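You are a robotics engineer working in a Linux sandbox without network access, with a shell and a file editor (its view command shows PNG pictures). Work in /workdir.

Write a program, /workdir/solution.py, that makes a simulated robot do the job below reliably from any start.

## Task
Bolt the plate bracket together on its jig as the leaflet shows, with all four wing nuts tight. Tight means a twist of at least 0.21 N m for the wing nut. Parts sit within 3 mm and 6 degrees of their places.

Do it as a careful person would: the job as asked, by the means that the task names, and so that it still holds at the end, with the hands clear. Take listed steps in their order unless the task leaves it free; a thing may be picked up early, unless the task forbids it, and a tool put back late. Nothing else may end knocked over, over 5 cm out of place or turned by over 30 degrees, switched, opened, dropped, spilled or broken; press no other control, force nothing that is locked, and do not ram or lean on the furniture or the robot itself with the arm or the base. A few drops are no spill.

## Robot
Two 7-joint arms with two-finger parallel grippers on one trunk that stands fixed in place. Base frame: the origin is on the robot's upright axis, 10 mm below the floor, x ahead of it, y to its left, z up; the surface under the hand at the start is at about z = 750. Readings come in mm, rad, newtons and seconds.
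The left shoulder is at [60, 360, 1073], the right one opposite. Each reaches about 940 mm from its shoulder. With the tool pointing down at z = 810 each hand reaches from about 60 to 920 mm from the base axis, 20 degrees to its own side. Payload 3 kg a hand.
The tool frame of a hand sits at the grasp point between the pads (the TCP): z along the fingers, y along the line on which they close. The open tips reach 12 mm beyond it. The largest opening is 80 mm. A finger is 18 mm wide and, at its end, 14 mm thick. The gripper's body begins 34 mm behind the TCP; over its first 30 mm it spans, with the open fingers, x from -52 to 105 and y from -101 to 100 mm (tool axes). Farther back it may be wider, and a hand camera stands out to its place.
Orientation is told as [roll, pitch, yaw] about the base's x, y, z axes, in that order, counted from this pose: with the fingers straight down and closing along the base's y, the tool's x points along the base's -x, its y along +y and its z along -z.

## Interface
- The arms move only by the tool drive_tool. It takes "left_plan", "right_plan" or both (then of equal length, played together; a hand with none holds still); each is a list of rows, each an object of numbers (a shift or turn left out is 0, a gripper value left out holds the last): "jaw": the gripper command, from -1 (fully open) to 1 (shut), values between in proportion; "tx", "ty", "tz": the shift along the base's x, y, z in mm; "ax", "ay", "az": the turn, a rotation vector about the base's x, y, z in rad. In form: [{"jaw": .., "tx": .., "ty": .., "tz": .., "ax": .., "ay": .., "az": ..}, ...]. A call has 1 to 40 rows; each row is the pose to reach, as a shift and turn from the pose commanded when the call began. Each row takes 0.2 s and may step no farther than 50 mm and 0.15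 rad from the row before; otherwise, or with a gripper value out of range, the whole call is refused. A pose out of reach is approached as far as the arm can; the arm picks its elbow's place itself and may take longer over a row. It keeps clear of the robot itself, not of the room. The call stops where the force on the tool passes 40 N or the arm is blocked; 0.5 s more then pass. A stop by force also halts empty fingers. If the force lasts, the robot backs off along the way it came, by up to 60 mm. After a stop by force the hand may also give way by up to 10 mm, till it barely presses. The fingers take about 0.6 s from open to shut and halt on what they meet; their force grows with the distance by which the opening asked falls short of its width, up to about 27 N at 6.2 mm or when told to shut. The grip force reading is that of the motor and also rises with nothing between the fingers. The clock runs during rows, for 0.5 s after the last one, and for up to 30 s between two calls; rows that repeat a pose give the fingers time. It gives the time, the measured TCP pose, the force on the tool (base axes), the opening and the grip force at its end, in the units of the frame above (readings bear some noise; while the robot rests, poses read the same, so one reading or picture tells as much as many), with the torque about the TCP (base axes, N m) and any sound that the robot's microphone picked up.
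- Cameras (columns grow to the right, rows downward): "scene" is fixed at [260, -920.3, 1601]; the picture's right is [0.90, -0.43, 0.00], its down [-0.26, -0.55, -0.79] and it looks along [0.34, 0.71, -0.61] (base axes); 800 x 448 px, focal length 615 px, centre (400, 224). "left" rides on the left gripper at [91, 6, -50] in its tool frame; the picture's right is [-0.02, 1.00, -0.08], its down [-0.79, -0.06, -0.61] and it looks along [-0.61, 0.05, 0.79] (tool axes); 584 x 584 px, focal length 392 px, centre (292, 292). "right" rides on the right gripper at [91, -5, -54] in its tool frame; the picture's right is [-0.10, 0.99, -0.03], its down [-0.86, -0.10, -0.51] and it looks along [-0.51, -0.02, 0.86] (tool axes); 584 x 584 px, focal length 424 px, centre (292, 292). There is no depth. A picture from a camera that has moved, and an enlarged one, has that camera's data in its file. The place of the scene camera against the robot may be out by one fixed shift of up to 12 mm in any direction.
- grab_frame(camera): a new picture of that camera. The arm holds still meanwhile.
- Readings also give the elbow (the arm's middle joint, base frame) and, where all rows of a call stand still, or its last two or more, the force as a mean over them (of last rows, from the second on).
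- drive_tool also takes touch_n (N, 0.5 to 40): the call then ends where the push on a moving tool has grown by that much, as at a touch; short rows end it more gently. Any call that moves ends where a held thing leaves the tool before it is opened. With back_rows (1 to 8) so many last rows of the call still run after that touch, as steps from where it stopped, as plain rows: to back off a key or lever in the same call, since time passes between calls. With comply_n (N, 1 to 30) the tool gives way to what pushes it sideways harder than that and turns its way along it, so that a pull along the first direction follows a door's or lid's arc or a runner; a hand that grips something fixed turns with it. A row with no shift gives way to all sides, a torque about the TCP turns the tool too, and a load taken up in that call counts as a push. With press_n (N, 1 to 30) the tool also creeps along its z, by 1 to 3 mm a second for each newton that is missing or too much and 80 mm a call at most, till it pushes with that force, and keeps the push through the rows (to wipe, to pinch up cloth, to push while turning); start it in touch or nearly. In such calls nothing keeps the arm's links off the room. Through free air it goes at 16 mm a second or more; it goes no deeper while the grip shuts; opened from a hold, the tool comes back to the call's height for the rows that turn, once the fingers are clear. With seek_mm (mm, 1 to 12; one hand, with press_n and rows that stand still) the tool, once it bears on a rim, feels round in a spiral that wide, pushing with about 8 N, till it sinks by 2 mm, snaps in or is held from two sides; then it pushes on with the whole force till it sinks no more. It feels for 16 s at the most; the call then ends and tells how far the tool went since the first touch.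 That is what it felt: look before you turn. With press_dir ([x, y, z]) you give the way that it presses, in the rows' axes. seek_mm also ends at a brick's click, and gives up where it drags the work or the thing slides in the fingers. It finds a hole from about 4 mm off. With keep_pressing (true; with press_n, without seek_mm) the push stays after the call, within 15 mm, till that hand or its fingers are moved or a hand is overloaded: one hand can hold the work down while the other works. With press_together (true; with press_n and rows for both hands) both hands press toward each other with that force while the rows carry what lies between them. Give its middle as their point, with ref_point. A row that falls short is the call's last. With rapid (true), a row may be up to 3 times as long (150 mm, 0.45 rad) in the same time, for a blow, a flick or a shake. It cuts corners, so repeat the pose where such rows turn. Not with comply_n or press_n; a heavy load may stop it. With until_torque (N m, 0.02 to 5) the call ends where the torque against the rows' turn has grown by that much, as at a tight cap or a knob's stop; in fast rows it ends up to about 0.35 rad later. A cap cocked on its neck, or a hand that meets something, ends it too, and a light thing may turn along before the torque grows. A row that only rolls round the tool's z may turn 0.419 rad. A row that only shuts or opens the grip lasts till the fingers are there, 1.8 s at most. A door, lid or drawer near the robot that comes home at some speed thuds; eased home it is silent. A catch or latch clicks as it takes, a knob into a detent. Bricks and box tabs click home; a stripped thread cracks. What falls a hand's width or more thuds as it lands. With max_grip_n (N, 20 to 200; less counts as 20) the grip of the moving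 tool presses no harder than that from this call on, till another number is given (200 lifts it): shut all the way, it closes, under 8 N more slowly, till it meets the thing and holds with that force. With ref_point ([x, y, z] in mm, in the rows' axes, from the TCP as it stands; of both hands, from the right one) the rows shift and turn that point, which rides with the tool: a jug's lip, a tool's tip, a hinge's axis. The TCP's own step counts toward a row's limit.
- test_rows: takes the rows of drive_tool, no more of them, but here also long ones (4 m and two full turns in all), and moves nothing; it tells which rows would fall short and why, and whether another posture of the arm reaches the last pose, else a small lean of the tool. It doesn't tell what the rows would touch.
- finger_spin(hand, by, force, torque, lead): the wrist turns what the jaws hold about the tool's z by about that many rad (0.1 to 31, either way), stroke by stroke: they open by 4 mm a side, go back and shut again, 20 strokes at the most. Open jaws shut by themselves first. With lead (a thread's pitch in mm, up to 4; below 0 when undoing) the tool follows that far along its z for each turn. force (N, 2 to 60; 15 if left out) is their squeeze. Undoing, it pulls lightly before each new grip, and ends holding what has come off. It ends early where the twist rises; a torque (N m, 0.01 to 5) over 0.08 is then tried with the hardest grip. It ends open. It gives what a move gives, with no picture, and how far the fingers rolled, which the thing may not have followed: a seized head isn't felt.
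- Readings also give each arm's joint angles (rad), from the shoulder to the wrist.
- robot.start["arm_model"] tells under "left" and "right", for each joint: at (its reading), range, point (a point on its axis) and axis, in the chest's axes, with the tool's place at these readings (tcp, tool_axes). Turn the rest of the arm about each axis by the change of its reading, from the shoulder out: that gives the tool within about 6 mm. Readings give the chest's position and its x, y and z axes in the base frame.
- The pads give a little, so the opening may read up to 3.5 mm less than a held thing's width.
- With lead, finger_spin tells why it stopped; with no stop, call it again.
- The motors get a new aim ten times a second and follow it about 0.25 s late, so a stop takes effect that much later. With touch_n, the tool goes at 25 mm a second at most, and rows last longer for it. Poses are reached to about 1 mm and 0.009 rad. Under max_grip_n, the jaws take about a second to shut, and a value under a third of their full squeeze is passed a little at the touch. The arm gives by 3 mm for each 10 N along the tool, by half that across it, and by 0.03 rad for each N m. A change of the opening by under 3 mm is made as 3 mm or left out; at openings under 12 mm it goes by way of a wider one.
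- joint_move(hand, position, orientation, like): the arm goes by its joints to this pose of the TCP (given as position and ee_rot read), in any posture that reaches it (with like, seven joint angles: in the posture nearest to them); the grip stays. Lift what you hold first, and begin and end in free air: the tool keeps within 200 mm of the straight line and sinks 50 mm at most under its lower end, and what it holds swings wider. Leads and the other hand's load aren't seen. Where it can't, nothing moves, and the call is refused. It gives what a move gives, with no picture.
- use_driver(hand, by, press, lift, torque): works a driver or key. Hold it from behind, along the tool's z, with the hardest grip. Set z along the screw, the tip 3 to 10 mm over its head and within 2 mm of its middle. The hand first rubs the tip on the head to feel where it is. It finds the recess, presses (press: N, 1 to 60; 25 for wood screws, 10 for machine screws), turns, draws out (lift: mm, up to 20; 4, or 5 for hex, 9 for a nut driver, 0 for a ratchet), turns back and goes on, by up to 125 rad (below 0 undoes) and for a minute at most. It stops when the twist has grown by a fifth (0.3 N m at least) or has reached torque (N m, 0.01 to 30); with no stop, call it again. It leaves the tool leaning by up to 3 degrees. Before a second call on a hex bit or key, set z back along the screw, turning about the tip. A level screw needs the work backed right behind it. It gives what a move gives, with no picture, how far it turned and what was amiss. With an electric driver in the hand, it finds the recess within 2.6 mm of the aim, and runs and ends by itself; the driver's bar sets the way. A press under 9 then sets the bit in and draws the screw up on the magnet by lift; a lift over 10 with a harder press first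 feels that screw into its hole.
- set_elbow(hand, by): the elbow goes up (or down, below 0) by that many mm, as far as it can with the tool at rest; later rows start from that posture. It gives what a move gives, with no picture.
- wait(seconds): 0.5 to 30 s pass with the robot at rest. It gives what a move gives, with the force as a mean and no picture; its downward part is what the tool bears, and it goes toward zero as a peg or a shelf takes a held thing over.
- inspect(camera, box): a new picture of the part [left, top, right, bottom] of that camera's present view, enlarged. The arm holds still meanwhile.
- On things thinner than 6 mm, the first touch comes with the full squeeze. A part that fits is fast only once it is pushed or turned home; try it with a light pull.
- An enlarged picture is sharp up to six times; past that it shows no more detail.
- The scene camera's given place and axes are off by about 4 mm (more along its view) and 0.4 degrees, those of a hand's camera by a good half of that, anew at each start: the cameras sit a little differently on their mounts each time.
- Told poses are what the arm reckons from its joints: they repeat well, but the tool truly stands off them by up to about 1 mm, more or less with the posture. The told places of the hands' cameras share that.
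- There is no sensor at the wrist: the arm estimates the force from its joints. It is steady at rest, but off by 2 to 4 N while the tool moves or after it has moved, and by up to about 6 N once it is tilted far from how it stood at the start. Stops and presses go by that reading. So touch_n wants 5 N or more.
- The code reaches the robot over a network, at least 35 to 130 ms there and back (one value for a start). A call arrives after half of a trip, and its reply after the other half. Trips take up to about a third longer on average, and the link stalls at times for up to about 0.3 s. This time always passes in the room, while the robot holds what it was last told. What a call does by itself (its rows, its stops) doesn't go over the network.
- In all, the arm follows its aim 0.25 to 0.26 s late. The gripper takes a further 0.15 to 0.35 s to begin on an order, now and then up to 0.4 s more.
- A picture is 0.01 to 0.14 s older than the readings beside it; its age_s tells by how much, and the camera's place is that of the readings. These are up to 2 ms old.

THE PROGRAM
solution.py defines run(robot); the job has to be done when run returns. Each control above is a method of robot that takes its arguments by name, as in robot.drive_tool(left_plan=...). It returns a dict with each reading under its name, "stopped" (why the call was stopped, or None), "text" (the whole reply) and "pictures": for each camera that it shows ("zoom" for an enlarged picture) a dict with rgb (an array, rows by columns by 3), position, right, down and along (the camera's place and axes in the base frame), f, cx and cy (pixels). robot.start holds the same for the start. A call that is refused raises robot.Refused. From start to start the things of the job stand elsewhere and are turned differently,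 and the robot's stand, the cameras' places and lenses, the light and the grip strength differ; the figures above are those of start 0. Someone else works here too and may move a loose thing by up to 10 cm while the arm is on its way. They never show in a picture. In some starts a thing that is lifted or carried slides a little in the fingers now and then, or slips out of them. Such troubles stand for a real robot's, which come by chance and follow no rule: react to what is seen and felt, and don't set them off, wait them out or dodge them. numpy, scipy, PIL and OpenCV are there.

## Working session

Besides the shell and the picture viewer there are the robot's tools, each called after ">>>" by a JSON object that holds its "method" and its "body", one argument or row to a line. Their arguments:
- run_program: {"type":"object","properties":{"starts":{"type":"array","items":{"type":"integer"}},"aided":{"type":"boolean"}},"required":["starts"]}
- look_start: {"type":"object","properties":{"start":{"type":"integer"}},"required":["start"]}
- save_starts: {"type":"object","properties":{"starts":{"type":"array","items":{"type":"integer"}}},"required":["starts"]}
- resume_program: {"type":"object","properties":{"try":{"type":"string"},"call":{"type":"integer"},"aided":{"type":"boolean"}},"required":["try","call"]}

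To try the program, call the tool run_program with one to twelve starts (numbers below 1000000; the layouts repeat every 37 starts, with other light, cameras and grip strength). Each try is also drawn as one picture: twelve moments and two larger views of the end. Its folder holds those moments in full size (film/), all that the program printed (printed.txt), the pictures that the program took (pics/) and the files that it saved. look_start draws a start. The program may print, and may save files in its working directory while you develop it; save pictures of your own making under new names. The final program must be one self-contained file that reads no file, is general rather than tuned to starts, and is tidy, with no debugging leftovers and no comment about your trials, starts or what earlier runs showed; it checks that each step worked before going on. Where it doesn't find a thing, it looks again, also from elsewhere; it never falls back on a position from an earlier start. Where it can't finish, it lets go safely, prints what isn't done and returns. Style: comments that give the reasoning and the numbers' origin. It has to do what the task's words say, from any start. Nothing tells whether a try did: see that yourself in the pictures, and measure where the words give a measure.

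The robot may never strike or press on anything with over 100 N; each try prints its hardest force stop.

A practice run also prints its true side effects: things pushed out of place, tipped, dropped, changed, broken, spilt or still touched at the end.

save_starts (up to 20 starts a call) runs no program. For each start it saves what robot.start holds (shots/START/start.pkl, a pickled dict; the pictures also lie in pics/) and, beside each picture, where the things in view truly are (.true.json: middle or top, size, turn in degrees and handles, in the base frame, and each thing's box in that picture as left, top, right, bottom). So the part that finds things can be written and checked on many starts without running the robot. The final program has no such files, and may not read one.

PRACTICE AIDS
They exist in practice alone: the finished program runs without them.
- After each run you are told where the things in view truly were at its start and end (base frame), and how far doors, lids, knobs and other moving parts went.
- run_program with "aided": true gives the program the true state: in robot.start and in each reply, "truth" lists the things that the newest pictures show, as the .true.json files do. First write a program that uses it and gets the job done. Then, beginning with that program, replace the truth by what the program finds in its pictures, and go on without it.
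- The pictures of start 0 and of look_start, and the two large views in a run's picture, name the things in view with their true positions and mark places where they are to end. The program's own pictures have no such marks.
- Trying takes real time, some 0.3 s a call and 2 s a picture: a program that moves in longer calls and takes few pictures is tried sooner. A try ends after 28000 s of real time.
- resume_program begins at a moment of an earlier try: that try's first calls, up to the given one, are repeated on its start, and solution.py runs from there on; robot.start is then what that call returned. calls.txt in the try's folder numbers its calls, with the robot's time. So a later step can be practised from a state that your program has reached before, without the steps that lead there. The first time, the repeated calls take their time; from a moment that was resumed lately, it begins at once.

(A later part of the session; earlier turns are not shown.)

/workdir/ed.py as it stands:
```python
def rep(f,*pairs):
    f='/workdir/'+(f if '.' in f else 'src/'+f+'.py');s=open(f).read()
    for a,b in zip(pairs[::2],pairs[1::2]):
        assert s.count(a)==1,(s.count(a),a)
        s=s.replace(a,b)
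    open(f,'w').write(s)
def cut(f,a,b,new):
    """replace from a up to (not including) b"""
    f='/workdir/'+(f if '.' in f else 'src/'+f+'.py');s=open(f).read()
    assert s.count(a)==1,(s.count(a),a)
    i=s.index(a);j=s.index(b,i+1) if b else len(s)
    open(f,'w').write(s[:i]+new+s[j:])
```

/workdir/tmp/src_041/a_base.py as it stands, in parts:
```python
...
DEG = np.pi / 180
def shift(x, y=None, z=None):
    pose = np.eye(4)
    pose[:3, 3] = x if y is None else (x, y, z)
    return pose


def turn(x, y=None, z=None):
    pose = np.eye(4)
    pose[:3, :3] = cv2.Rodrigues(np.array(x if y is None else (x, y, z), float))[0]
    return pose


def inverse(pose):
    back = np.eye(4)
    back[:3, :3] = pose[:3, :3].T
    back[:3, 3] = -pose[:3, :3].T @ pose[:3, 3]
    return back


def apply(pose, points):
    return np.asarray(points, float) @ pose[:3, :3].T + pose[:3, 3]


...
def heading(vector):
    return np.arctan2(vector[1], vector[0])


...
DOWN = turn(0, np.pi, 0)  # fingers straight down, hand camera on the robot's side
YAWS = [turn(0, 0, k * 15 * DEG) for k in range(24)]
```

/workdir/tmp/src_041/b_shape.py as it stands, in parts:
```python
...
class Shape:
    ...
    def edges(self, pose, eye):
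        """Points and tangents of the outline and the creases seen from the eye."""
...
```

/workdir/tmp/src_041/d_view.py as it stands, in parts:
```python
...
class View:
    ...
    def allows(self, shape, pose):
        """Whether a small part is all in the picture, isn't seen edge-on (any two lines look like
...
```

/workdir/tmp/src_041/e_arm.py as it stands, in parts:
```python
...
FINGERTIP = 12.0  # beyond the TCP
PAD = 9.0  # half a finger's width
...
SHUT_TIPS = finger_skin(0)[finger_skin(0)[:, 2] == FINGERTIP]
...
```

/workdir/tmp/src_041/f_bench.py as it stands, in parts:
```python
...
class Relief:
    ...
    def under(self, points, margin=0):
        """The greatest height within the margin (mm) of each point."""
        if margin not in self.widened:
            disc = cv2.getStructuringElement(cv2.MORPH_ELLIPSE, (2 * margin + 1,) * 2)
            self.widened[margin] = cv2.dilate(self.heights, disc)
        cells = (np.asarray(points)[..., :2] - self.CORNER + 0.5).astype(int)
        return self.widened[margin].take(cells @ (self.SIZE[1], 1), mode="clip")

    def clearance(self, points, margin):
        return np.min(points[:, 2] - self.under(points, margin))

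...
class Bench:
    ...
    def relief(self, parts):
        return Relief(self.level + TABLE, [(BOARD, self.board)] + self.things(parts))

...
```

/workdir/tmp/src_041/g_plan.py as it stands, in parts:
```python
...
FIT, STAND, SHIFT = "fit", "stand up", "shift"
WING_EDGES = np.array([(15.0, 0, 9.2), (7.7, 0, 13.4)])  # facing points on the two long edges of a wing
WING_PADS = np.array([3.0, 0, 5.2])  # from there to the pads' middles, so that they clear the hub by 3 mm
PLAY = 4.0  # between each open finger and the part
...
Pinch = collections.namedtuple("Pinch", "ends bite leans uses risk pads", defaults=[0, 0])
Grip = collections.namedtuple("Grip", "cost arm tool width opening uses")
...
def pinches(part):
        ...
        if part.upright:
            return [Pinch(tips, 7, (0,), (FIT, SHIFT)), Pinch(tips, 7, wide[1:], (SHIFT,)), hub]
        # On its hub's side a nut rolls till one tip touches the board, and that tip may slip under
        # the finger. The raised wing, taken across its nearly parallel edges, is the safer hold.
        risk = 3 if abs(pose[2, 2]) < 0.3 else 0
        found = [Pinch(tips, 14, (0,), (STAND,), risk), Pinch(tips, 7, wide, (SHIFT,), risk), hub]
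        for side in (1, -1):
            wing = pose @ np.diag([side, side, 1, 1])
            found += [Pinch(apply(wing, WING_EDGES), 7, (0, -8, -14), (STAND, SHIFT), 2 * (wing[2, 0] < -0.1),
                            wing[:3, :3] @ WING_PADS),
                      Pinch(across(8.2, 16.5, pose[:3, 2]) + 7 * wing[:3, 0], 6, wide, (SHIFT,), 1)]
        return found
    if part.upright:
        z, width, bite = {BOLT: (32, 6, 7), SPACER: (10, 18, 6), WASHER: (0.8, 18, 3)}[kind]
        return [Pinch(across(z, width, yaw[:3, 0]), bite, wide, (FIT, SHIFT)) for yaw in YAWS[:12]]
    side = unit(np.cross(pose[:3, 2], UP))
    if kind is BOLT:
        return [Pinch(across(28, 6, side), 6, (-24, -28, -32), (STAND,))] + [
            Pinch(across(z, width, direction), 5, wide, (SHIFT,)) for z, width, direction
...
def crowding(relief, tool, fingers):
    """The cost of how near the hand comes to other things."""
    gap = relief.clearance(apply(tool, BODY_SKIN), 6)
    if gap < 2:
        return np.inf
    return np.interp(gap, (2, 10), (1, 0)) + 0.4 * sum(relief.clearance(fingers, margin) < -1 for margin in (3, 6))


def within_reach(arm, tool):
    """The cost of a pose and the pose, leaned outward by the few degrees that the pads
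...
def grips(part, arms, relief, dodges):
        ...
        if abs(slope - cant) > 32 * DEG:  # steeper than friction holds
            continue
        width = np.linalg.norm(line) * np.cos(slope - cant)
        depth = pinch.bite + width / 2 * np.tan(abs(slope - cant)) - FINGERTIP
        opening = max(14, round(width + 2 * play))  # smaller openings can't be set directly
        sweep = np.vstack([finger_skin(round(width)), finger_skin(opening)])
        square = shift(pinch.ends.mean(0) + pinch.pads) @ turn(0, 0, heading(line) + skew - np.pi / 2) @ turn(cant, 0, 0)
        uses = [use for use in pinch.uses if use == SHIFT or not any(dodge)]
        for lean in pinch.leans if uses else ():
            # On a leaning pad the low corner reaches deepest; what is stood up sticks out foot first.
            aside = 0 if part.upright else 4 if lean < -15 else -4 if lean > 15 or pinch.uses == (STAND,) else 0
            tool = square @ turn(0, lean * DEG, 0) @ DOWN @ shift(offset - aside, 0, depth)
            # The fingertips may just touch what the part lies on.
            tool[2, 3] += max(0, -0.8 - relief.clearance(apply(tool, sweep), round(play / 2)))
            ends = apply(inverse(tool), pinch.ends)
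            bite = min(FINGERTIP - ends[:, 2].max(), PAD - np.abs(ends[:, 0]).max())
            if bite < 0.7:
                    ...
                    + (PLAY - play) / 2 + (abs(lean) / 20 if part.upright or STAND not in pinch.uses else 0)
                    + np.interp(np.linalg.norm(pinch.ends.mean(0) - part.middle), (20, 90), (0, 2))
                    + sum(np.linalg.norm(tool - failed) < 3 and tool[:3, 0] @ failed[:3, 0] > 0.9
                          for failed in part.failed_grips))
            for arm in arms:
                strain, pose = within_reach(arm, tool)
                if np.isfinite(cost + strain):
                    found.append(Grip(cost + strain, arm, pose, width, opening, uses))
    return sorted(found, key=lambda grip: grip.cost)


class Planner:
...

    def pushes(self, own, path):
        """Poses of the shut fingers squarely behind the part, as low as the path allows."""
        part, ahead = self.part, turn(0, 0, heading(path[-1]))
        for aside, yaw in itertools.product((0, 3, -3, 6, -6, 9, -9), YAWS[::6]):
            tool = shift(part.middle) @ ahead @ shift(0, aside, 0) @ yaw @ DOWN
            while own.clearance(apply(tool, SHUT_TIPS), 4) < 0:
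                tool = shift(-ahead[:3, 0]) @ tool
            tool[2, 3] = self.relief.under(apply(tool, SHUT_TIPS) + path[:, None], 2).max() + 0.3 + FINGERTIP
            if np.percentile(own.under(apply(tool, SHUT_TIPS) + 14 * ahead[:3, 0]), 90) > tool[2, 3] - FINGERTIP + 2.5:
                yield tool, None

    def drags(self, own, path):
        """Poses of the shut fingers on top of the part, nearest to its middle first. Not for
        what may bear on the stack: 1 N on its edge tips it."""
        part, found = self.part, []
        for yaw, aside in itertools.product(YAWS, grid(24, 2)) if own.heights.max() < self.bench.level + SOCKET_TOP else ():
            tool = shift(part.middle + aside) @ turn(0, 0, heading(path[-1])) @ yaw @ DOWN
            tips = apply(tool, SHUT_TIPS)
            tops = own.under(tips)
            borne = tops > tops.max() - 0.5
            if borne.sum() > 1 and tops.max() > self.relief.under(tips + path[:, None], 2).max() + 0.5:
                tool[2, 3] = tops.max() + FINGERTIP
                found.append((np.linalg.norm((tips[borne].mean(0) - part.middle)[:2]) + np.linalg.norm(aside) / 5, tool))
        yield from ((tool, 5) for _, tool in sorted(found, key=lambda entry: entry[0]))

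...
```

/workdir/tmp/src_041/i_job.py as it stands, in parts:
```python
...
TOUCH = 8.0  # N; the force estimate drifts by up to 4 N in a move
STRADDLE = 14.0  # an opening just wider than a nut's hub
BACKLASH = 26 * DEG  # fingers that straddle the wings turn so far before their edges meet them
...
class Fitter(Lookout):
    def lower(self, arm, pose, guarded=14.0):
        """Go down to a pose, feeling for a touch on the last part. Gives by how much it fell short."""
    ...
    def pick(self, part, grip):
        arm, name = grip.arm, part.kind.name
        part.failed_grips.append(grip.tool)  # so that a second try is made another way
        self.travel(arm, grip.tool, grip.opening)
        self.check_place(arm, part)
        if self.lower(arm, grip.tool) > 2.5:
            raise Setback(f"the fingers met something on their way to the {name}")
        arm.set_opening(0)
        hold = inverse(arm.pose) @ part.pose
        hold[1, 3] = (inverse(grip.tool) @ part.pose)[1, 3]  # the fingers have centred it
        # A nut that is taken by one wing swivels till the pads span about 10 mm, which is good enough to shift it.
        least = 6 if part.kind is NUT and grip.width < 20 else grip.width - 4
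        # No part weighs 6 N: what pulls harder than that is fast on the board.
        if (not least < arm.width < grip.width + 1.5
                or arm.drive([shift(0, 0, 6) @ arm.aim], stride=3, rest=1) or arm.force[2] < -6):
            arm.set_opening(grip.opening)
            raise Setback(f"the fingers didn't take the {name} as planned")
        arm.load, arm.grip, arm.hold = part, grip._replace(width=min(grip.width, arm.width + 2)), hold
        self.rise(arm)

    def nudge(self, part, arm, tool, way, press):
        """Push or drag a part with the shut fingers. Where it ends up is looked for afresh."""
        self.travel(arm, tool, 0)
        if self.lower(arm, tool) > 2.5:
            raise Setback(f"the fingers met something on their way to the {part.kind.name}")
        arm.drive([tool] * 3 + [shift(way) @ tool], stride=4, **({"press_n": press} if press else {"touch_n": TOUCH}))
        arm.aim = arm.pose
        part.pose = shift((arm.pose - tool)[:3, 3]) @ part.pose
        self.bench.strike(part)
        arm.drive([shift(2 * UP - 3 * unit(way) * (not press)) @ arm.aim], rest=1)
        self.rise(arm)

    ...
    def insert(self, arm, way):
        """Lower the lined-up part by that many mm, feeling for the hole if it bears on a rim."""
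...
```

```bash
cd /workdir && cat ed.py t13.py t15.py build.sh && cat zdebug.py && cat tmp/extra_full.py && cat lg tr
```

```text
def rep(f,*pairs):
    f='/workdir/'+(f if '.' in f else 'src/'+f+'.py');s=open(f).read()
    for a,b in zip(pairs[::2],pairs[1::2]):
        assert s.count(a)==1,(s.count(a),a)
        s=s.replace(a,b)
    open(f,'w').write(s)
def cut(f,a,b,new):
    """replace from a up to (not including) b"""
    f='/workdir/'+(f if '.' in f else 'src/'+f+'.py');s=open(f).read()
    assert s.count(a)==1,(s.count(a),a)
    i=s.index(a);j=s.index(b,i+1) if b else len(s)
    open(f,'w').write(s[:i]+new+s[j:])
from dev import *
A=arms(0)
for a in sys.argv[1:]:
    n,c,k=a.split(':');R=Run(n);b=R.bench(int(c))
    for p in b.loose:
        if p.kind.name.startswith(k):
            print(n,R.bd(p.pose))
            pl=Planner(b,A,p,shift(0,0 if p.kind in SHEETS else 30,45));t=time.time();m=pl.move(A,(FIT,STAND,SHIFT))
            print('  move',m.grip and (m.use,round(m.cost,1),(inverse(p.pose)@m.grip.tool)[:3,3].round(1),m.grip.tool[:3,2].round(2)),'%.1fs'%(time.time()-t));t=time.time();d=pl.nudge(0)
            print('  drag',d and (d.arm.side,d.press,R.bd(d.tool),(d.way@b.board[:3,:3]).round()),'%.1fs'%(time.time()-t))
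from dev import *
A=arms(0)
R=Run('031_start119');b=R.bench(785)
p=[p for p in b.loose if p.kind is NUT and (inverse(b.board)@p.pose)[0,3]<-225][0]
for pose in (p.pose,R.P[790][4][0]):
  b.settle(p,pose);print(R.bd(p.pose),'slope',np.arcsin(p.pose[2,0])/DEG)
  pl=Planner(b,A,p,shift(0,30,45))
  for dodges in DODGES[:3]:
    for g in grips(p,A[1:],pl.relief,dodges)[:7]:
        print('  %.1f w%.1f op%d'%(g.cost,g.width,g.opening),g.uses,apply(inverse(b.board),g.tool[:3,3]).round(1),g.tool[:3,2].round(2),(inverse(p.pose)@g.tool)[:3,3].round(1))
    print()
  m=pl.move(A,(FIT,STAND,SHIFT));print(m.use,m.cost,m.grip.width,m.grip.tool[:3,2])
#!/bin/bash
# build.sh [final | TRY CALL] ; extra.py is appended to development builds
cd /workdir
if [ "$1" = final ]; then cat src/[a-y]_*.py > solution.py; else
cat src/[a-y]_*.py zdebug.py extra.py > solution.py
if [ -n "$1" ]; then python3 - $1 $2 >> solution.py <<'P'
import sys,pickle,zlib,base64
s=pickle.load(open(f'/workdir/runs/{sys.argv[1]}/states.pkl','rb'))[0][int(sys.argv[2])];s['call']=int(sys.argv[2])
print('D.state=%r'%base64.b64encode(zlib.compress(pickle.dumps(s))))
P
fi; fi
python3 -c "import solution" && wc -l solution.py


# ---- development aids (not part of the final program) ----
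import pickle, time, traceback, builtins, base64, zlib
np.set_printoptions(suppress=True, linewidth=220, precision=2)
class D: job=None; depth=0; n=0; calls=0; t0=time.time(); sim=0; log=None; last=None; views=[]; stop=None; drop={}; seed=0; loaded=None; fuse=0; state=None
def log(*a):
    if D.log is None: D.log=open('log.txt','w')
    builtins.print('%4d %6.1f'%(D.calls,D.sim),'  '*D.depth,*a,file=D.log,flush=True)
def print(*a):
    log('!!',*a)
    if not str(a[0]).startswith('Trying'): builtins.print('[%d]'%D.calls,*a)
def bd(p):
    q=inverse(D.job.bench.board)@p
    return '%s t%.1f y%.1f'%(q[:3,3],tilt(q)/DEG,heading(q[:,0])/DEG)
def tl(arm,p):
    l,r=arm.attitude(p);return '%s %s lean%.0f roll%.0f'%(arm.side[0].upper(),apply(inverse(D.job.bench.board),p[:3,3]),np.linalg.norm(l)/DEG,r/DEG)
def dbg(v,items,name=''):
    im=v.rgb.copy()
    for sh,pose in items:
        P,s,o=v.edge_offsets(sh,pose,0.3)
        for p,k in zip(v.project(P),o):
            cv2.circle(im,(int((p[0]-.5)*16),int((p[1]-.5)*16)),28,(0,255,0) if abs(k)<max(.22,.9*v.pixel_size(pose[:3,3])) else (255,0,0),-1,cv2.LINE_AA,4)
    cv2.putText(im,f'{v.call} {name}',(5,28),0,1,(255,0,255),2);cv2.imwrite(f'd{v.call:04d}.jpg',im[...,::-1])
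class Spy:
    def __init__(s,r): D.rng=np.random.default_rng(int(abs(r.start['left_position'][0]*1000+sum(p['f'] for p in r.start['pictures'].values())*77))+D.seed);s.r=r;s.start=r.start;s.Refused=r.Refused
    def __getattr__(s,n):
        def f(**k):
            key='left_plan' if 'left_plan' in k else 'right_plan';arm=D.job and D.job.arms[key=='right_plan'];r=None
            if n=='drive_tool' and arm.load and set(k)=={key} and arm.width>1 and 'jaw' not in k[key][0]:
                if D.loaded is not arm.grip: D.loaded=arm.grip;D.fuse=D.rng.integers(3,32) if D.rng.random()<D.drop.get(arm.load.kind.name,0) else 9999
                if D.fuse<len(k[key]) and 'start_nut' not in [e.name for e in traceback.extract_stack()]:
                    rows=k[key][:D.fuse+3];rows[max(0,D.fuse-2)]['jaw']=1-max(arm.width+12,20)/40;D.calls+=2;D.fuse=9999
                    s.r.drive_tool(**{key:rows});r=s.r.drive_tool(**{key:[{'jaw':1},{'jaw':1}]});r['stopped']='INJECTED'
                D.fuse-=len(k[key])
            if r is None: D.calls+=1;r=getattr(s.r,n)(**k)
            D.sim=r.get('time_s',D.sim)
            opts={a:b for a,b in k.items() if not a.endswith('_plan')}
            if n not in ('inspect','grab_frame') and (set(opts)-{'touch_n'} or r['stopped'] or 'sound' in r['text']):
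                side=k.get('hand') or ('left' if 'left_plan' in k else 'right')
                log('.',n,opts,'F',r.get(side+'_wrist_force'),'T',r.get(side+'_torque'),'w',r.get(side+'_width'),'at',apply(inverse(D.job.bench.board),r.get(side+'_position',[0,0,0])),[l[:110] for l in r['text'].split('\n') if not l.startswith(('left_','right_','chest','time_s')) and 'joints allow' not in l] or '')
            return r
        return f
def spy(cls,name,after=None,before=None):
    f=getattr(cls,name)
    def g(*a,**k):
        if before: log(name,before(*a,**k))
        D.depth+=1;t=time.process_time()
        try: r=f(*a,**k)
        finally: D.depth-=1
        if after:
            s=after(r,*a,**k)
            if s is not None: log(name,'->',s,'(%.1fs)'%(time.process_time()-t))
        return r
    setattr(cls,name,g)
_fit=fit
def fit(views,shape,guess,doubt,reach=2.0):
    r=_fit(views,shape,guess,doubt,reach)
    for v in views:
        if hasattr(v,'fits') and (len(views)>1 or r[1]>v.fits.get(id(shape),(0,0,-1))[2]): v.fits[id(shape)]=(shape,v.base@inverse(v.pose)@r[0],r[1])
    return r
def flush(keep=0):
    while len(D.views)>keep:
        v=D.views.pop(0);F=sorted(v.fits.values(),key=lambda e:-e[2]);v.screens=v.screens[:2]
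        dbg(v,[e[:2] for k,e in enumerate(F) if k==0 or e[2]>.5],' '.join('%.2f'%e[2] for e in F))
        POSES[v.call]=(v.focal,v.centre,v.pose,[p for s,p in v.screens],[e[1] for e in F])
POSES={}
def _look(v,*a):
    v.call=D.calls;v.fits={};v.base=v.pose;D.views.append(v);flush(5)
def sup(): return [round(float(e[2]),2) for e in D.views[-1].fits.values()]
def mv(m): return 'none' if m.grip is None else '%s %s at %s cost %.2f grip %.2f %s'%(m.use,m.part.kind.name,bd(m.part.pose),m.cost,m.grip.cost,tl(m.grip.arm,m.grip.tool))
def _hold(s,arm,*a): D.hold=arm.hold;return 'w %.1f'%arm.width
spy(Arm,'look',_look)
spy(Arm,'settle_at',lambda r,a,p,*v:'%s %s'%(a.error(p)[:3],a.error(p)[3:]/DEG))
spy(Bench,'identify',lambda r,b,v,p,k:'%s %s %s'%(apply(inverse(b.board),p),r and r.kind.name+' '+bd(r.pose),sup()))
spy(Bench,'identify_sheet',lambda r,*a:r and '%s %s %.2f'%(r.kind.name,bd(r.pose),r.support))
spy(Planner,'move',lambda r,*a:mv(r))
spy(Planner,'nudge',lambda r,*a:'none' if r is None else '%s %s way %s'%(tl(r.arm,r.tool),r.press,r.way@D.job.bench.board[:3,:3]))
spy(Lookout,'see_jig',lambda r,s,arm:'%s %s %s'%(arm.side,bd(r),sup()))
spy(Lookout,'measure',lambda r,s,arm,*a,**k:'%s %s %s'%(arm.side,None if r is None else bd(r),sup()))
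spy(Lookout,'calibrate',lambda r,s,arm,*a:'%s %s %s'%(r,arm.correction[:3,3],rotvec(arm.correction)*1000))
spy(Lookout,'survey',lambda r,s,*a:[k.name for k in s.bench.missing(SHEETS+SMALL_PARTS)],lambda *a:'')
spy(Fitter,'pick',lambda r,s,p,g:'w %.1f hold %s'%(g.arm.width,g.arm.hold[:3,3]),lambda s,p,g:'')
spy(Fitter,'check_hold',lambda r,s,arm,*a:'%s %s %s'%(apply(arm.hold,arm.load.shape.middle)-apply(D.hold,arm.load.shape.middle),rotvec(arm.hold@inverse(D.hold))/DEG,sup()),_hold)
spy(Fitter,'lower',lambda r,s,arm,p,*a:'%.2f %s'%(r,tl(arm,p)))
spy(Fitter,'line_up',lambda r,s,pl,arm:'part at %s %s'%(bd(arm.pose@arm.hold),sup()))
spy(Fitter,'fit',lambda r,*a:'%s %s'%([bd(e[1]) for e in D.views[-1].fits.values()],sup()))
spy(Fitter,'stroke',lambda r,s,arm,nut,*a:'%s seen %s %s now %s'%(r,[bd(e[1]) for e in D.views[-1].fits.values()],sup(),bd(nut.pose)))
spy(Fitter,'note_fitted',lambda r,s,p,seat:'%s %d real %.0f'%(p.kind.name,len(s.bench.fitted),time.time()-D.t0))
_drive=Arm.drive
def drive(arm,poses,*a,**k):
    s=arm.aim;r=_drive(arm,poses,*a,**k);e=arm.error(poses[-1]);B=inverse(D.job.bench.board)
    if not hasattr(D,'trace'): D.trace=open('trace.txt','w')
    builtins.print(D.calls,'%.1f'%D.sim,arm.side[0],'at',apply(B,arm.pose[:3,3]).round(1),'r%.0f'%(arm.attitude(arm.pose)[1]/DEG),'step',(poses[-1]-s)[:3,3].round(1),'err',e[:3].round(1),(e[3:]/DEG).round(1),'F',arm.force,arm.torque[2],'w',arm.width,'q',arm.joints.round(1),'STOP' if r else '',file=D.trace,flush=True)
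    return r
Arm.drive=drive
KINDS={k.name:k for k in SHEETS+SMALL_PARTS}
def snapshot(j):
    b=j.bench;P=lambda L:[(p.kind.name,p.pose,p.support,(p.staged,p.seat)) for p in L]
    return dict(board=b.board,leaflet=b.fixtures[1][1],loose=P(b.loose),fitted=P(b.fitted),arms=[(a.correction,a.stations,a.aim,a.mount,a in j.out) for a in j.arms])
def restore(j,s):
    j.bench=Bench(s['board'],s['leaflet'])
    for key in ('loose','fitted'):
        for n,pose,su,st in s[key]:
            p=Part(KINDS[n],pose,su);p.staged,p.seat=st if isinstance(st,tuple) else (st,list(_steps())[len(j.bench.fitted)][1] if key=='fitted' else None);getattr(j.bench,key).append(p)
    j.out=set();j.bench.searched=True
    for a,e in zip(j.arms,s['arms']):
        a.correction,a.stations,a.aim,a.mount,o=e
        a.easy_posture=np.array([0.2,-0.1,0.1,2.2,0,1,0.3])
        if o: j.out.add(a)
STATES={}
def _choose(j,kind=NUT,seat=np.eye(4)):
    STATES[D.calls]=snapshot(j)
    if D.stop and D.stop(j,kind,seat): raise SystemExit
    return '%s %s'%(kind.name,seat[1:3,3])
spy(Job,'choose',None,_choose)
spy(Job,'tighten',None,_choose)
spy(Job,'check_stack',None,lambda *a:'')
spy(Job,'__init__',lambda r,j,*a:setattr(D,'job',j))
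_run=run;_steps=steps
def run(robot):
    global steps
    if D.state:
        s=pickle.loads(zlib.decompress(base64.b64decode(D.state)));D.calls=s['call']
        def fb(j):
            restore(j,s)
            for arm in sorted(j.arms,key=lambda a:a not in j.out):
                j.go_to_see(arm, apply(j.bench.board, JIG.corners[4:8]), 290, angles=(24,));arm.overview=arm.aim;arm.jig_seen=j.see_jig(arm)
        Fitter.find_bench=fb
    try: _run(Spy(robot))
    except SystemExit: pass
    except Exception: print(traceback.format_exc()[-330:])
    flush();pickle.dump((STATES,POSES),open('states.pkl','wb'))
    import resource;print('fitted',len(D.job.bench.fitted),'real %.0f'%(time.time()-D.t0),'MB',resource.getrusage(0).ru_maxrss//1024)
D.stop=lambda j,k,s: D.sim>3500
#!/bin/bash
# lg RUN START FROM TO [grep -v pattern]
awk -v a=$3 -v b=$4 '$1>=a&&$1<=b' /workdir/runs/$1_start$2/log.txt | grep -v "settle_at\|joint_move\|check_hold w\| pick $\|${5:-XXXX}" | sed -E 's/np.float64//g; s/ \([0-9.]+s\)$//; s/^ *([0-9]+) +[0-9.]+ /\1 /; s/ +/ /g; s/\[ /[/g; s/(\.[0-9])[0-9]+ /\1 /g; s/; the commanded pose.*//; s/drive_tool //' | cut -c1-${W:-170}
#!/bin/bash
awk -v a=$3 -v b=$4 '$1>=a&&$1<=b' /workdir/runs/$1_start$2/trace.txt | sed -E "s/step \[[^]]*\] //; ${Q:-s/ q \[.*\]//;} s/ +/ /g; s/\[ /[/g"
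```

```bash
cd /workdir && W=170 ./lg 041 158 680 760 | head -70; ls runs/041_start158 | head -5; ls runs/041_start158/d07* | head
```

```text
681 . {'until_torque': 0.45} F [0.7, -0.3, 0.2] T [-0.04, 0.09, -0.08] w 14.2 at [-1.0 30.0 75.89] 
682 stroke -> False seen ['[-1.2 29.7 53.89] t0.7 y7.1'] [0.85] now [-0.9 30.1 53.09] t0.0 y-172.6
686 . {'until_torque': 0.45} F [1.2, 0.4, 0.3] T [0.04, 0.09, -0.01] w 14.1 at [-0.9 30.2 75.59] 
687 stroke -> False seen ['[-1.3 30.1 53.3 ] t0.6 y20.2'] [0.85] now [-0.9 30.1 52.59] t0.0 y-159.8
691 . {'until_torque': 0.45} F [1.5, -0.9, 0.0] T [0.0, 0.18, -0.05] w 14.2 at [-1.0 30.8 75.09] 
692 stroke -> False seen ['[-1.3 29.9 52.98] t0.7 y17.1'] [0.92] now [-0.9 30.1 52.09] t0.0 y-162.9
696 . {'until_torque': 0.45} F [2.5, -0.7, 0.9] T [-0.09, 0.16, -0.08] w 14.1 at [-1. 30.3 74.09] 
697 stroke -> False seen ['[-1.3 30.2 52.36] t0.7 y31.3'] [0.83] now [-0.9 30.1 51.59] t0.0 y-148.7
697 fit -> ['[-1.3 30.2 52.36] t0.7 y31.3'] [0.83]
697 choose wing nut [30. 50.2]
701 measure -> left [-1.1 29.9 52.12] t0.7 y-149.6 [0.78]
701 note_fitted -> wing nut 18 real 2036
701 choose wing nut [90. 50.2]
701 move -> shift wing nut at [120.1 -190.1 -2.51] t83.7 y-69.2 cost 9.2 grip 4.8 R [106.0 -185.0 13.02] lean18 roll-35
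706 measure -> right [119.3 -189.4 -0.78] t84.2 y-68.2 [0.83]
706 move -> shift wing nut at [119.3 -189.4 -2.51] t84.2 y-68.2 cost 9.2 grip 4.7 R [105.2 -184.6 13.02] lean18 roll-34
710 lower -> 4.2 R [105.2 -184.6 13.02] lean18 roll-34
710 !! Trying again: the fingers met something on their way to the wing nut.
713 see_jig -> right [-1.7 2.8 -0. ] t0.0 y0.0 [0.89]
717 measure -> right [119.3 -189.2 -0.88] t84.4 y-68.0 [0.83]
717 choose wing nut [90. 50.2]
717 move -> shift wing nut at [119.3 -189.2 -2.52] t84.4 y-68.0 cost 10.2 grip 5.7 R [105.1 -184.5 13.02] lean18 roll-34
721 measure -> right [119.3 -189.2 -0.85] t84.2 y-68.3 [0.85]
721 move -> shift wing nut at [119.3 -189.2 -2.51] t84.2 y-68.3 cost 10.2 grip 5.7 R [105.1 -184.4 13.02] lean18 roll-34
725 lower -> 4.0 R [105.1 -184.4 13.02] lean18 roll-34
725 !! Trying again: the fingers met something on their way to the wing nut.
728 see_jig -> right [-1.3 2.6 -0. ] t0.0 y0.0 [0.98]
732 measure -> right [119.3 -189.1 -0.97] t84.3 y-68.2 [0.86]
732 choose wing nut [90. 50.2]
732 move -> shift wing nut at [119.3 -189.1 -2.51] t84.3 y-68.2 cost 11.2 grip 6.8 R [105.1 -184.3 13.02] lean18 roll-34
736 measure -> right [119.2 -189.0 -0.91] t84.4 y-68.1 [0.77]
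736 move -> shift wing nut at [119.2 -189.0 -2.51] t84.4 y-68.1 cost 11.2 grip 6.8 R [105.0 -184.3 13.02] lean18 roll-34
740 . {'touch_n': 8.0} F [2.3, -0.4, 2.9] T [0.11, 0.08, -0.12] w 15.8 at [105.3 -183.9 16.95] ['stopped in row 5 (right hand): the force on the tool changed by as much a
741 lower -> 3.9 R [105.0 -184.3 13.02] lean18 roll-34
741 !! Trying again: the fingers met something on their way to the wing nut.
744 see_jig -> right [-1.1 2.3 -0. ] t0.0 y0.0 [0.99]
748 measure -> right [119.3 -189.3 -0.8 ] t84.3 y-68.0 [0.83]
748 choose wing nut [90. 50.2]
748 move -> shift wing nut at [119.3 -189.3 -2.52] t84.3 y-68.0 cost 12.2 grip 7.7 R [105.1 -184.6 13.02] lean18 roll-34
752 measure -> right [119.2 -189.4 -0.66] t84.1 y-68.5 [0.76]
752 move -> shift wing nut at [119.2 -189.4 -2.51] t84.1 y-68.5 cost 12.2 grip 7.7 R [105.1 -184.6 13.02] lean18 roll-34
752 nudge -> none
756 lower -> 3.9 R [105.1 -184.6 13.02] lean18 roll-34
756 !! Trying again: the fingers met something on their way to the wing nut.
759 see_jig -> right [-0.5 2.7 -0. ] t0.0 y0.1 [0.86]
calls.txt
d0003.jpg
d0005.jpg
d0007.jpg
d0009.jpg
runs/041_start158/d0701.jpg
runs/041_start158/d0704.jpg
runs/041_start158/d0706.jpg
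runs/041_start158/d0708.jpg
runs/041_start158/d0713.jpg
runs/041_start158/d0715.jpg
runs/041_start158/d0717.jpg
runs/041_start158/d0719.jpg
runs/041_start158/d0721.jpg
runs/041_start158/d0723.jpg
```

```bash
cd /workdir && cat > tmp/e.py <<'E'
import sys;sys.path.insert(0,'/workdir')
from ed import *
cut('g_plan','        for lean in pinch.leans if uses else ():','    return sorted(found, key=lambda grip','''        for lean, arm in itertools.product(pinch.leans if uses else (), arms):
            # On a leaning pad the low corner reaches deepest; what is stood up sticks out foot first.
            aside = 0 if part.upright else 4 if lean < -15 else -4 if lean > 15 or pinch.uses == (STAND,) else 0
            strain, tool = within_reach(arm, square @ turn(0, lean * DEG, 0) @ DOWN @ shift(offset - aside, 0, depth))
            if np.isinf(strain):
                continue
            # The fingertips may just touch what the part lies on.
            tool[2, 3] += max(0, -0.8 - relief.clearance(apply(tool, sweep), round(play / 2)))
            ends = apply(inverse(tool), pinch.ends)
            bite = min(FINGERTIP - ends[:, 2].max(), PAD - np.abs(ends[:, 0]).max())
            if bite < 0.7:
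                continue
            cost = (pinch.risk + strain + crowding(relief, tool, apply(tool, sweep)) + np.interp(bite, (0.7, 3), (1.5, 0))
                    + np.interp(abs(slope - cant) / DEG, (20, 32), (0, 4))
                    + (PLAY - play) / 2 + (abs(lean) / 20 if part.upright or STAND not in pinch.uses else 0)
                    + np.interp(np.linalg.norm(pinch.ends.mean(0) - part.middle), (20, 90), (0, 2))
                    + sum(np.linalg.norm(tool - failed) < 3 and tool[:3, 0] @ failed[:3, 0] > 0.9
                          for failed in part.failed_grips) ** 2)
            if np.isfinite(cost):
                found.append(Grip(cost, arm, tool, width, opening, uses))
''')
rep('g_plan','''            found += [Pinch(apply(wing, WING_EDGES), 7, (0, -8, -14), (STAND, SHIFT), 2 * (wing[2, 0] < -0.1),
                            wing[:3, :3] @ WING_PADS),
                      Pinch(''','''            edges = Pinch(apply(wing, WING_EDGES), 7, (0, -8, -14), (STAND, SHIFT), 2 * (wing[2, 0] < -0.1),
                          wing[:3, :3] @ WING_PADS)
            found += [edges, edges._replace(leans=wide[3:], uses=(SHIFT,)),
                      Pinch(''')
cut('g_plan','    def pushes(self, own, path):','    def drags(','''    def pushes(self, own, path):
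        """Poses of the shut fingers squarely behind the part, as low as the path allows. For far parts they lean outward."""
        part, ahead = self.part, turn(0, 0, heading(path[-1]))
        for lean, aside, yaw in itertools.product((0, 15, 30), (0, 3, -3, 6, -6, 9, -9), YAWS[::6]):
            tool = shift(part.middle + aside * ahead[:3, 1]) @ turn(0, -lean * DEG, 0) @ ahead @ yaw @ DOWN
            tool[:2, 3] -= FINGERTIP * tool[:2, 2]
            while own.clearance(apply(tool, SHUT_TIPS), 4) < 0:
                tool = shift(-ahead[:3, 0]) @ tool
            tool[2, 3] += 0.3 - self.relief.clearance(np.vstack(apply(tool, SHUT_TIPS) + path[:, None]), 2)
            tips = apply(tool, SHUT_TIPS)
            if np.percentile(own.under(tips + 14 * ahead[:3, 0]) - tips[:, 2], 90) > 2.5:
                yield tool, None

''')
rep('i_job','''        if self.lower(arm, grip.tool) > 2.5:''','''        if self.lower(arm, grip.tool) > SAG:''',
'''        if self.lower(arm, tool) > 2.5:''','''        if self.lower(arm, tool) > SAG:''',
'''STRADDLE = 14.0''','''SAG = 3.5  # a touch may come so early: stretched out, an arm hangs about 2 mm lower than it reckons
STRADDLE = 14.0''')
E
python3 tmp/e.py && ./build.sh && python3 t13.py 041_start158:701:wing; cat dev.py; sed -n '/def allows/,/^    def [a-z]/p' src/d_view.py
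```

```text
2210 solution.py
041_start158 [ 120.2 -190.2   -2.5] t83.7 y-156.8
  move ('shift', np.float64(7.3), array([-13.5,  11.1,  10.3]), array([ 0.37, -0.08, -0.93])) 7.6s
  drag None 112.1s
from scipy.spatial import cKDTree
import glob,pickle,sys,json,time
exec(''.join(open(f).read() for f in sorted(glob.glob('/workdir/src/[a-y]_*.py'))))
from mont import mont
np.set_printoptions(suppress=True,linewidth=200,precision=3)
def draw(v,items,im=None):
    im=v.rgb.copy() if im is None else im
    for sh,pose in items:
        P,s,o=v.edge_offsets(sh,pose,0.3)
        for p,k in zip(v.project(P),o):
            cv2.circle(im,(int((p[0]-.5)*16),int((p[1]-.5)*16)),20,(0,255,0) if abs(k)<max(.22,.9*v.pixel_size(pose[:3,3])) else (255,0,0),-1,cv2.LINE_AA,4)
    return im
def plan_view(v,c,half,s=15,grid=5,frame=np.eye(4)):
    g=(np.arange(2*half*s)+.5)/s-half
    X,Y=np.meshgrid(g,-g)
    im=sample(v.rgb,v.project(apply(shift(c)@frame,np.stack([X,Y,0*X],-1))))
    ov=im.copy()
    if grid:
      for k in range(-(half//grid)*grid,half+1,grid):
        i=int((k+half)*s);cv2.line(ov,(i,0),(i,9999),(255,0,0));cv2.line(ov,(0,i),(9999,i),(255,0,0))
      im=cv2.addWeighted(im,.7,ov,.3,0)
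      for k in range(-(half//grid)*grid,half+1,grid):
        i=int((k+half)*s);cv2.putText(im,str(k),(i,10),0,.35,(255,255,0));cv2.putText(im,str(-k),(0,i),0,.35,(255,255,0))
    return im
def fitdims(views,make,x,pose,doubt,its=4,reach=0.5):
    x=np.array(x,float)
    pose,s=fit(views,make(x),pose,doubt,2.0)
    for it in range(its):
        sh=make(x);pose,s=fit(views,sh,pose,doubt,0.8)
        A=[];B=[]
        alts=[make(x+0.002*e) for e in np.eye(len(x))]
        for v in views:
            P,S,O=edge_equations(v,sh,pose,reach)
            Pl=apply(inverse(pose),P)
            cols=[np.sum(((al.points[cKDTree(al.points).query(Pl)[1]]-Pl)@pose[:3,:3].T).clip(-.004,.004)*S,1)/0.002 for al in alts]
            A.append(np.c_[S,np.cross(P-pose[:3,3],S),np.array(cols).T]);B.append(O)
        A=np.vstack(A);B=np.concatenate(B)
        d=np.linalg.solve(A.T@A+np.diag(1/np.r_[doubt,np.ones(len(x))]**2),A.T@B)
        x+=d[6:];pose=shift(d[:3])@about(pose[:3,3],turn(d[3:6]))@pose
    return x,pose,s
def mkview(t):
    return View(*t[:4],[(FINGER,p) for p in t[4]])
def load(n,run='010'):
    B,VS=pickle.load(open(f'runs/{run}_start{n}/V.pkl','rb'));return B,{k:mkview(t) for k,t in VS.items()}
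import os
KINDS={k.name:k for k in SHEETS+SMALL_PARTS}
class Run:
    def __init__(s,name):
        s.dir=glob.glob(f'/workdir/runs/{name}')[0];s.S,s.P=pickle.load(open(s.dir+'/states.pkl','rb'))
        s.files=sorted(glob.glob(s.dir+'/pics/*zoom*.png')+glob.glob(s.dir+'/pics/*zoom*.jpg'),key=lambda f:int(os.path.basename(f).split('_')[0]));s.calls=sorted(s.P)
    def view(s,c):
        f,ce,p,fi,_=s.P[c]
        return mkview((cv2.imread(s.files[s.calls.index(c)])[...,::-1].copy(),f,ce,p,fi))
    def bench(s,c):
        st=s.S[max(k for k in s.S if k<=c) if c>=min(s.S) else min(s.S)];b=Bench(st['board'],st['leaflet'])
        for key in ('loose','fitted'):
            for n,pose,su,sg in st[key]:
                p=Part(KINDS[n],pose,su);p.staged=sg[0] if isinstance(sg,tuple) else sg;getattr(b,key).append(p)
        s.B=b;return b
    def bd(s,p):
        q=inverse(s.B.board)@p
        return '%s t%.1f y%.1f'%(q[:3,3].round(1),tilt(q)/DEG,heading(q[:,2] if tilt(q)>1 else q[:,0])/DEG)
def arms(n=0):
    class R: start=pickle.load(open(f'/workdir/shots/{n}/start.pkl','rb'))
    A=[Arm(R,'left'),Arm(R,'right')]
    for a in A: a.stations=dict.fromkeys(STATIONS)
    return A
    def allows(self, shape, pose):
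        """Whether a small part is all in the picture, isn't seen edge-on (any two lines look like
        that) and has few edges on it that aren't its own. Only a bolt has more: its thread."""
        inside = np.zeros(self.rgb.shape[:2], np.uint8)
        self.fill(inside, shape.solids, pose)
        stray = inside.copy()
        self.trace(stray, shape, pose, 1, 0)
        edges = self.strong_edges
        plain = stray[edges].sum() <= 0.35 * cv2.dilate(inside, np.ones((5, 5), np.uint8))[edges].sum()
        return (self.frames(self.project(apply(pose, shape.corners))).all() and (plain or shape is BOLT.shape)
                and inside.sum() * self.pixel_size(pose[:3, 3]) ** 2 > 100)


def edge_equations(view, shape, pose, reach):
    """Weighted equations for a small shift and turn of the shape about its middle."""
    points, sideways, offsets = view.edge_offsets(shape, pose, reach)
    found = np.isfinite(offsets)
    points, sideways, offsets = points[found], sideways[found], offsets[found]
    noise = max(reach / 3, 0.5 * view.pixel_size(pose[:3, 3]))
    weights = 1 / np.sqrt(noise ** 2 + offsets ** 2) / 3  # neighbours' errors are alike: 9 count as one
    return points, sideways * weights[:, None], offsets * weights


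def fit(views, shape, guess, doubt, reach=2.0):
    """Move the shape's edges onto the pictures' edges. The doubt is that of the guess:
    three shifts and three turns in the base's axes. Gives the pose and its support."""
    pose, moved = guess, np.zeros(6)
    stiffness = np.diag(1 / np.square(doubt))
    for width in np.repeat(np.geomspace(reach, 0.3, 4), 2):
        middle = apply(pose, shape.middle)
        normal, pull = stiffness.copy(), -stiffness @ moved
        for view in views:
            points, sideways, offsets = edge_equations(view.smoothed(shape, pose), shape, pose, width)
            rows = np.c_[sideways, np.cross(points - middle, sideways)]
            normal += rows.T @ rows
            pull += rows.T @ offsets
        step = np.linalg.solve(normal, pull)
        moved += step
        pose = shift(step[:3]) @ about(middle, turn(step[3:])) @ pose
    return pose, np.mean([view.support(shape, pose) for view in views])


def grid(reach, step, axes=(0, 1)):
    """Shifts that fill a square or a cube along the axes."""
    line = np.arange(-int(reach / step), int(reach / step) + 1) * step
    shifts = np.zeros((len(line) ** len(axes), 3))
    shifts[:, axes] = list(itertools.product(line, repeat=len(axes)))
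    return shifts


def search(views, shape, guesses, shifts, doubt, slack=1.0, tries=4):
    """The best fit among the guessed poses, each tried at all the shifts."""
    ranked = []
    for guess in guesses:
        likeness = sum(view.likeness(shape, guess, shifts, slack) for view in views)
        ranked.append((likeness.max(), shift(shifts[likeness.argmax()]) @ guess))
    ranked.sort(key=lambda entry: -entry[0])
    return max((fit(views, shape, guess, doubt, 1.5 * slack) for _, guess in ranked[:tries]),
               key=lambda result: result[1])


def tumble(views, shape, pose, doubt, spans):
    """Fit a part that may lean on something: try attitudes up to each span (rad) from the best one so far."""
    best = fit(views, shape, pose, doubt, 1)
    for span in spans:
        while best[1] < SURE:
            middle = apply(best[0], shape.middle)
            guesses = [about(middle, turn(angles)) @ best[0]
                       for angles in itertools.product(np.linspace(-span, span, 5), repeat=3)]
            slack = np.sqrt(span * shape.radius / 11)
            other = search(views, shape, guesses, slack * grid(3, 1, range(1 + len(views))), doubt, slack)
            if other[1] < best[1] + 0.03:
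                break
            best = other
    return best


def calibrate(views, shape, sightings):
    """Find the error of a camera's told mount from one landmark's pose as each view has
    it: all lines of sight must meet in one point. Gives the correction and that point."""
    rays = [unit(apply(inverse(view.pose) @ pose, shape.corners.max(0) * UP)) for view, pose in zip(views, sightings)]
    point = np.mean([apply(pose, shape.corners.max(0) * UP) for pose in sightings], 0)

    def misfit(x):
```

View /workdir/runs/041_start156/d0099.jpg

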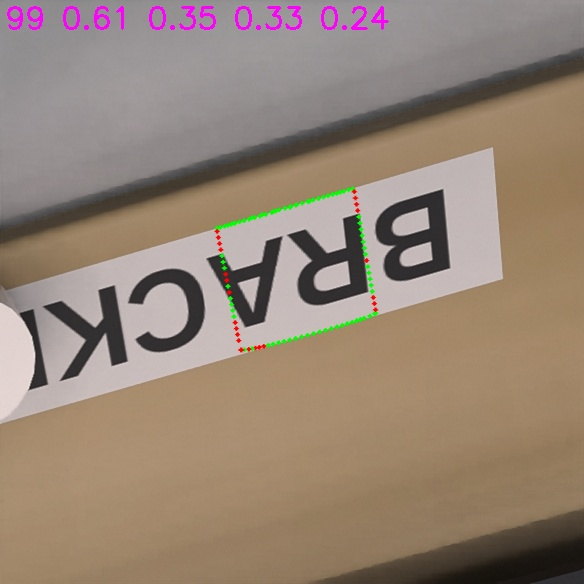

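```bash
cd /workdir && grep -n "identify -> \[-2[0-9][0-9]\|identify -> \[-19\|survey" runs/041_start156/log.txt | sed -E 's/np.float64//g; s/ +/ /g' | cut -c1-150 | head -60; sed -n 1,135p src/d_view.py
```

```text
7: 35 63.7 survey 
11: 39 77.9 survey -> ['bolt', 'spacer', 'washer', 'wing nut'] (9.6s)
19: 71 133.7 survey 
20: 71 133.7 survey -> ['bolt', 'spacer', 'washer', 'wing nut'] (0.0s)
21: 71 133.7 survey 
27: 81 150.9 identify -> [-205.99 -318.46 8.25] wing nut [-201.25 -316.27 6.5 ] t89.8 y-71.0 [0.34, 0.41, 0.3, 0.83] (2.4s)
28: 82 150.9 identify -> [-214.1 -354.61 8.24] spacer [-219.65 -355.43 0.22] t0.2 y3.1 [0.32, 0.99, 0.83, 0.32] (2.1s)
29: 83 150.9 identify -> [-251.97 -275.49 -0.96] spacer [-255.27 -270.12 -0.12] t89.8 y-80.6 [0.23, 0.97, 0.32, 0.28] (2.0s)
31: 91 165.8 identify -> [-235.29 -195.59 -0.87] wing nut [-236.06 -189.65 -1.9 ] t86.0 y37.7 [0.33, 0.43, 0.31, 0.76] (2.0s)
33: 99 179.7 identify -> [-208.21 30.33 8.36] None [0.35, 0.61, 0.24, 0.33] (2.9s)
36: 138 250.2 survey -> ['spacer'] (33.2s)
186: 332 661.6 survey 
187: 332 661.6 survey -> ['spacer'] (0.0s)
188: 332 661.6 survey 
196: 394 786.4 survey -> ['spacer'] (9.9s)
200: 397 792.8 survey 
201: 397 792.8 survey -> ['spacer'] (0.0s)
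202: 397 792.8 survey 
205: 411 814.9 identify -> [-220.29 -317.54 8.27] wing nut [-201.29 -318.22 6.83] t88.1 y-70.3 [0.37, 0.36, 0.8] (1.4s)
208: 463 909.6 survey -> ['spacer'] (13.1s)
212: 466 914.5 survey 
213: 466 914.5 survey -> ['spacer'] (0.0s)
214: 466 914.5 survey 
216: 479 934.4 identify -> [-221.93 -317.25 8.27] wing nut [-201.21 -318.64 6.6 ] t88.4 y-70.3 [0.37, 0.12, 0.85] (1.7s)
218: 523 1009.7 survey -> ['spacer'] (7.9s)
222: 526 1014.6 survey 
223: 526 1014.6 survey -> ['spacer'] (0.0s)
224: 526 1014.6 survey 
228: 583 1107.0 survey -> ['spacer'] (7.3s)
232: 586 1112.1 survey 
233: 586 1112.1 survey -> ['spacer'] (0.0s)
234: 586 1112.1 survey 
239: 644 1216.6 survey -> ['spacer'] (10.9s)
243: 647 1222.2 survey 
244: 647 1222.2 survey -> ['spacer'] (0.0s)
245: 647 1222.2 survey 
247: 654 1233.7 identify -> [-208.09 -339.18 8.23] wing nut [-201.06 -318.55 6.53] t89.8 y-71.6 [0.38, 0.34, 0.84] (2.4s)
250: 705 1324.3 survey -> ['spacer'] (10.1s)
254: 708 1329.2 survey 
255: 708 1329.2 survey -> ['spacer'] (0.0s)
256: 708 1329.2 survey 
259: 764 1420.6 survey -> ['spacer'] (5.3s)
263: 767 1425.5 survey 
264: 767 1425.5 survey -> ['spacer'] (0.0s)
265: 767 1425.5 survey 
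266: 773 1435.1 identify -> [-235.03 -215.11 -1. ] wing nut [-235.37 -190.12 -2.7 ] t81.0 y39.3 [0.45, 0.32, 0.81] (2.6s)
270: 827 1532.8 survey -> ['spacer'] (8.5s)
274: 830 1537.9 survey 
275: 830 1537.9 survey -> ['spacer'] (0.0s)
276: 830 1537.9 survey 
279: 886 1630.3 survey -> ['spacer'] (4.7s)
283: 889 1635.4 survey 
284: 889 1635.4 survey -> ['spacer'] (0.0s)
285: 889 1635.4 survey 
287: 896 1647.9 identify -> [-207.77 -339.33 8.22] wing nut [-200.95 -319.06 6.91] t89.3 y-71.3 [0.45, 0.23, 0.78] (0.9s)
291: 948 1743.2 survey -> ['spacer'] (8.0s)
295: 951 1748.1 survey 
296: 951 1748.1 survey -> ['spacer'] (0.0s)
297: 951 1748.1 survey 
299:1005 1835.2 identify -> [-224.16 389.72 -0.97] None [0.57, 0.19, 0.36] (1.7s)
# ---------------------------------------------------------------------------
# Seeing. Colours and light change and bright metal mirrors its surroundings,
# so things are found by their edges: those are crisp, while shadows and the
# wood's grain are soft.
# ---------------------------------------------------------------------------

def crisp_gradients(image):
    """Colour gradients along columns and rows, less their smooth part."""
    band = cv2.GaussianBlur(image, (0, 0), 1.0) - cv2.GaussianBlur(image, (0, 0), 4.0)
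    return cv2.Sobel(band, -1, 1, 0, scale=1 / 8), cv2.Sobel(band, -1, 0, 1, scale=1 / 8)


def sample(image, pixels):
    pixels = (pixels - 0.5).astype(np.float32)  # a pixel's middle is half a pixel in
    return cv2.remap(image, pixels[..., 0], pixels[..., 1], cv2.INTER_LINEAR, borderMode=cv2.BORDER_REPLICATE)


def camera_pose(picture):
    left, _, right = np.linalg.svd(np.c_[picture["right"], picture["down"], picture["along"]])
    pose = shift(picture["position"])
    pose[:3, :3] = left @ right
    return pose


class View:
    """A picture, its camera's pose and the (shape, pose) pairs known to block it."""

    def __init__(self, rgb, focal, centre, pose, screens=()):
        self.rgb, self.focal, self.centre, self.pose = rgb, focal, np.array(centre), pose
        self.screens = list(screens)
        self.reductions = {}

    @property
    def eye(self):
        return self.pose[:3, 3]

    def gradients(self):
        """Scaled so that 1 is a faint edge: three times the picture's grain."""
        across, down = crisp_gradients(self.rgb.astype(np.float32))
        grain = np.percentile(np.sqrt((across ** 2 + down ** 2).sum(2))[::3, ::3], 40)
        return np.array([across, down]) / max(3 * grain, 0.8)

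    def edge_pixels(self):
        """A mask of thin edges, and the direction across the edge at each pixel."""
        across, down = self.gradients
        xx, yy, xy = (across * across).sum(2), (down * down).sum(2), (across * down).sum(2)
        strength, angle = np.sqrt(xx + yy), np.arctan2(2 * xy, xx - yy) / 2
        thin = cv2.Canny(*[(100 * strength * part).astype(np.int16) for part in (np.cos(angle), np.sin(angle))],
                         100, 160, L2gradient=True)
        return (thin > 0) & (strength > 0.3 * cv2.dilate(strength, np.ones((15, 15), np.uint8))), angle

    @property
    def strong_edges(self):
        """Edges without the ragged rims of shadows, which are under 6 grey levels a pixel."""
        return self.edge_pixels[0] & (np.square(self.gradients).sum((0, 3)) > 2.5 ** 2)

    def masked(self, mask):
        """The view with the edges under a mask left out of any search."""
        view = View(self.rgb, self.focal, self.centre, self.pose, self.screens)
        view.gradients, view.edge_pixels = self.gradients, (self.edge_pixels[0] & (mask == 0), self.edge_pixels[1])
        return view

    def edge_distances(self):
        """For each of 12 directions, the distance (px) to the nearest edge that runs so."""
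        edges, angle = self.edge_pixels
        distances = np.array([cv2.distanceTransform(
            (~(edges & (np.abs(wrap(angle - k * np.pi / 12, np.pi)) < 20 * DEG))).astype(np.uint8), cv2.DIST_L2, 3)
            for k in range(12)])
        distances[:, [0, -1]] = distances[:, :, [0, -1]] = 999  # the border stands for all that is beyond it
        return np.minimum(distances, 999)

    def seen_from(self, frame):
        """The same picture, with its poses counted from another frame."""
        view = copy.copy(self)
        view.pose = inverse(frame) @ self.pose
        view.screens = [(shape, inverse(frame) @ pose) for shape, pose in self.screens]
        return view

    def smoothed(self, shape, pose):
        """The view in which a shape's outline is smooth: pixels of a third of its pitch blur a thread away."""
        factor = round(PITCH / 3 / self.pixel_size(pose[:3, 3]))
        if factor < 2 or not shape.ragged(pose):
            return self
        if factor not in self.reductions:
            self.reductions[factor] = View(cv2.resize(self.rgb, None, None, 1 / factor, 1 / factor, cv2.INTER_AREA),
                                           self.focal / factor, self.centre / factor, self.pose)
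        view = self.reductions[factor]
        view.pose, view.screens = self.pose, self.screens
        return view

    def project(self, points):
        local = apply(inverse(self.pose), points)
        return self.centre + self.focal * local[..., :2] / np.maximum(local[..., 2:], 1)

    def fill(self, mask, solids, pose):
        for solid in solids:
            outline = self.project(apply(pose, np.vstack(solid))).clip(-30000, 30000)
            cv2.fillConvexPoly(mask, cv2.convexHull(outline.astype(np.int32)), 1)

    def trace(self, mask, shape, pose, margin, value):
        """Mark the pixels within the margin (mm) of the shape's edges."""
        points = shape.edges(pose, self.eye)[0]
        for point in points[self.frames(self.project(points))]:
            cv2.circle(mask, self.project(point).astype(int).tolist(), int(1 + margin / self.pixel_size(point)), value, -1)

    def frames(self, pixels):
        return np.all((pixels > 4) & (pixels < np.array(self.rgb.shape[1::-1]) - 4), -1)

    def shows(self, points):
        seen = self.frames(self.project(points))
        for shape, pose in self.screens:
            back = inverse(pose)
            seen[seen] = ~shape.hides(apply(back, points[seen]), apply(back, self.eye))
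        return seen

    def edge_offsets(self, shape, pose, reach):
        """For each visible edge point of the shape: the direction across the edge
        and across the line of sight, and how far that way (mm, up to the reach)
        the picture has an edge; NaN where it has none."""
        points, tangents = shape.edges(pose, self.eye)
        seen = self.shows(points)
        points, tangents = points[seen], tangents[seen]
        if not len(points):
            return points, tangents, np.zeros(0)
        sideways = unit(np.cross(tangents, points - self.eye))
        pixels = self.project(points)
        along = unit(self.project(points + 0.1 * tangents) - pixels)
        normals = along[:, ::-1] * (1, -1)
        scale = np.sum((self.project(points + 0.1 * sideways) - pixels) * normals, 1) / 0.1
        span = max(2.0, reach * np.median(np.abs(scale)))
        steps = np.arange(-np.ceil(span) - 1, np.ceil(span) + 2)
        lines = pixels[:, None] + steps[:, None] * normals[:, None]
```

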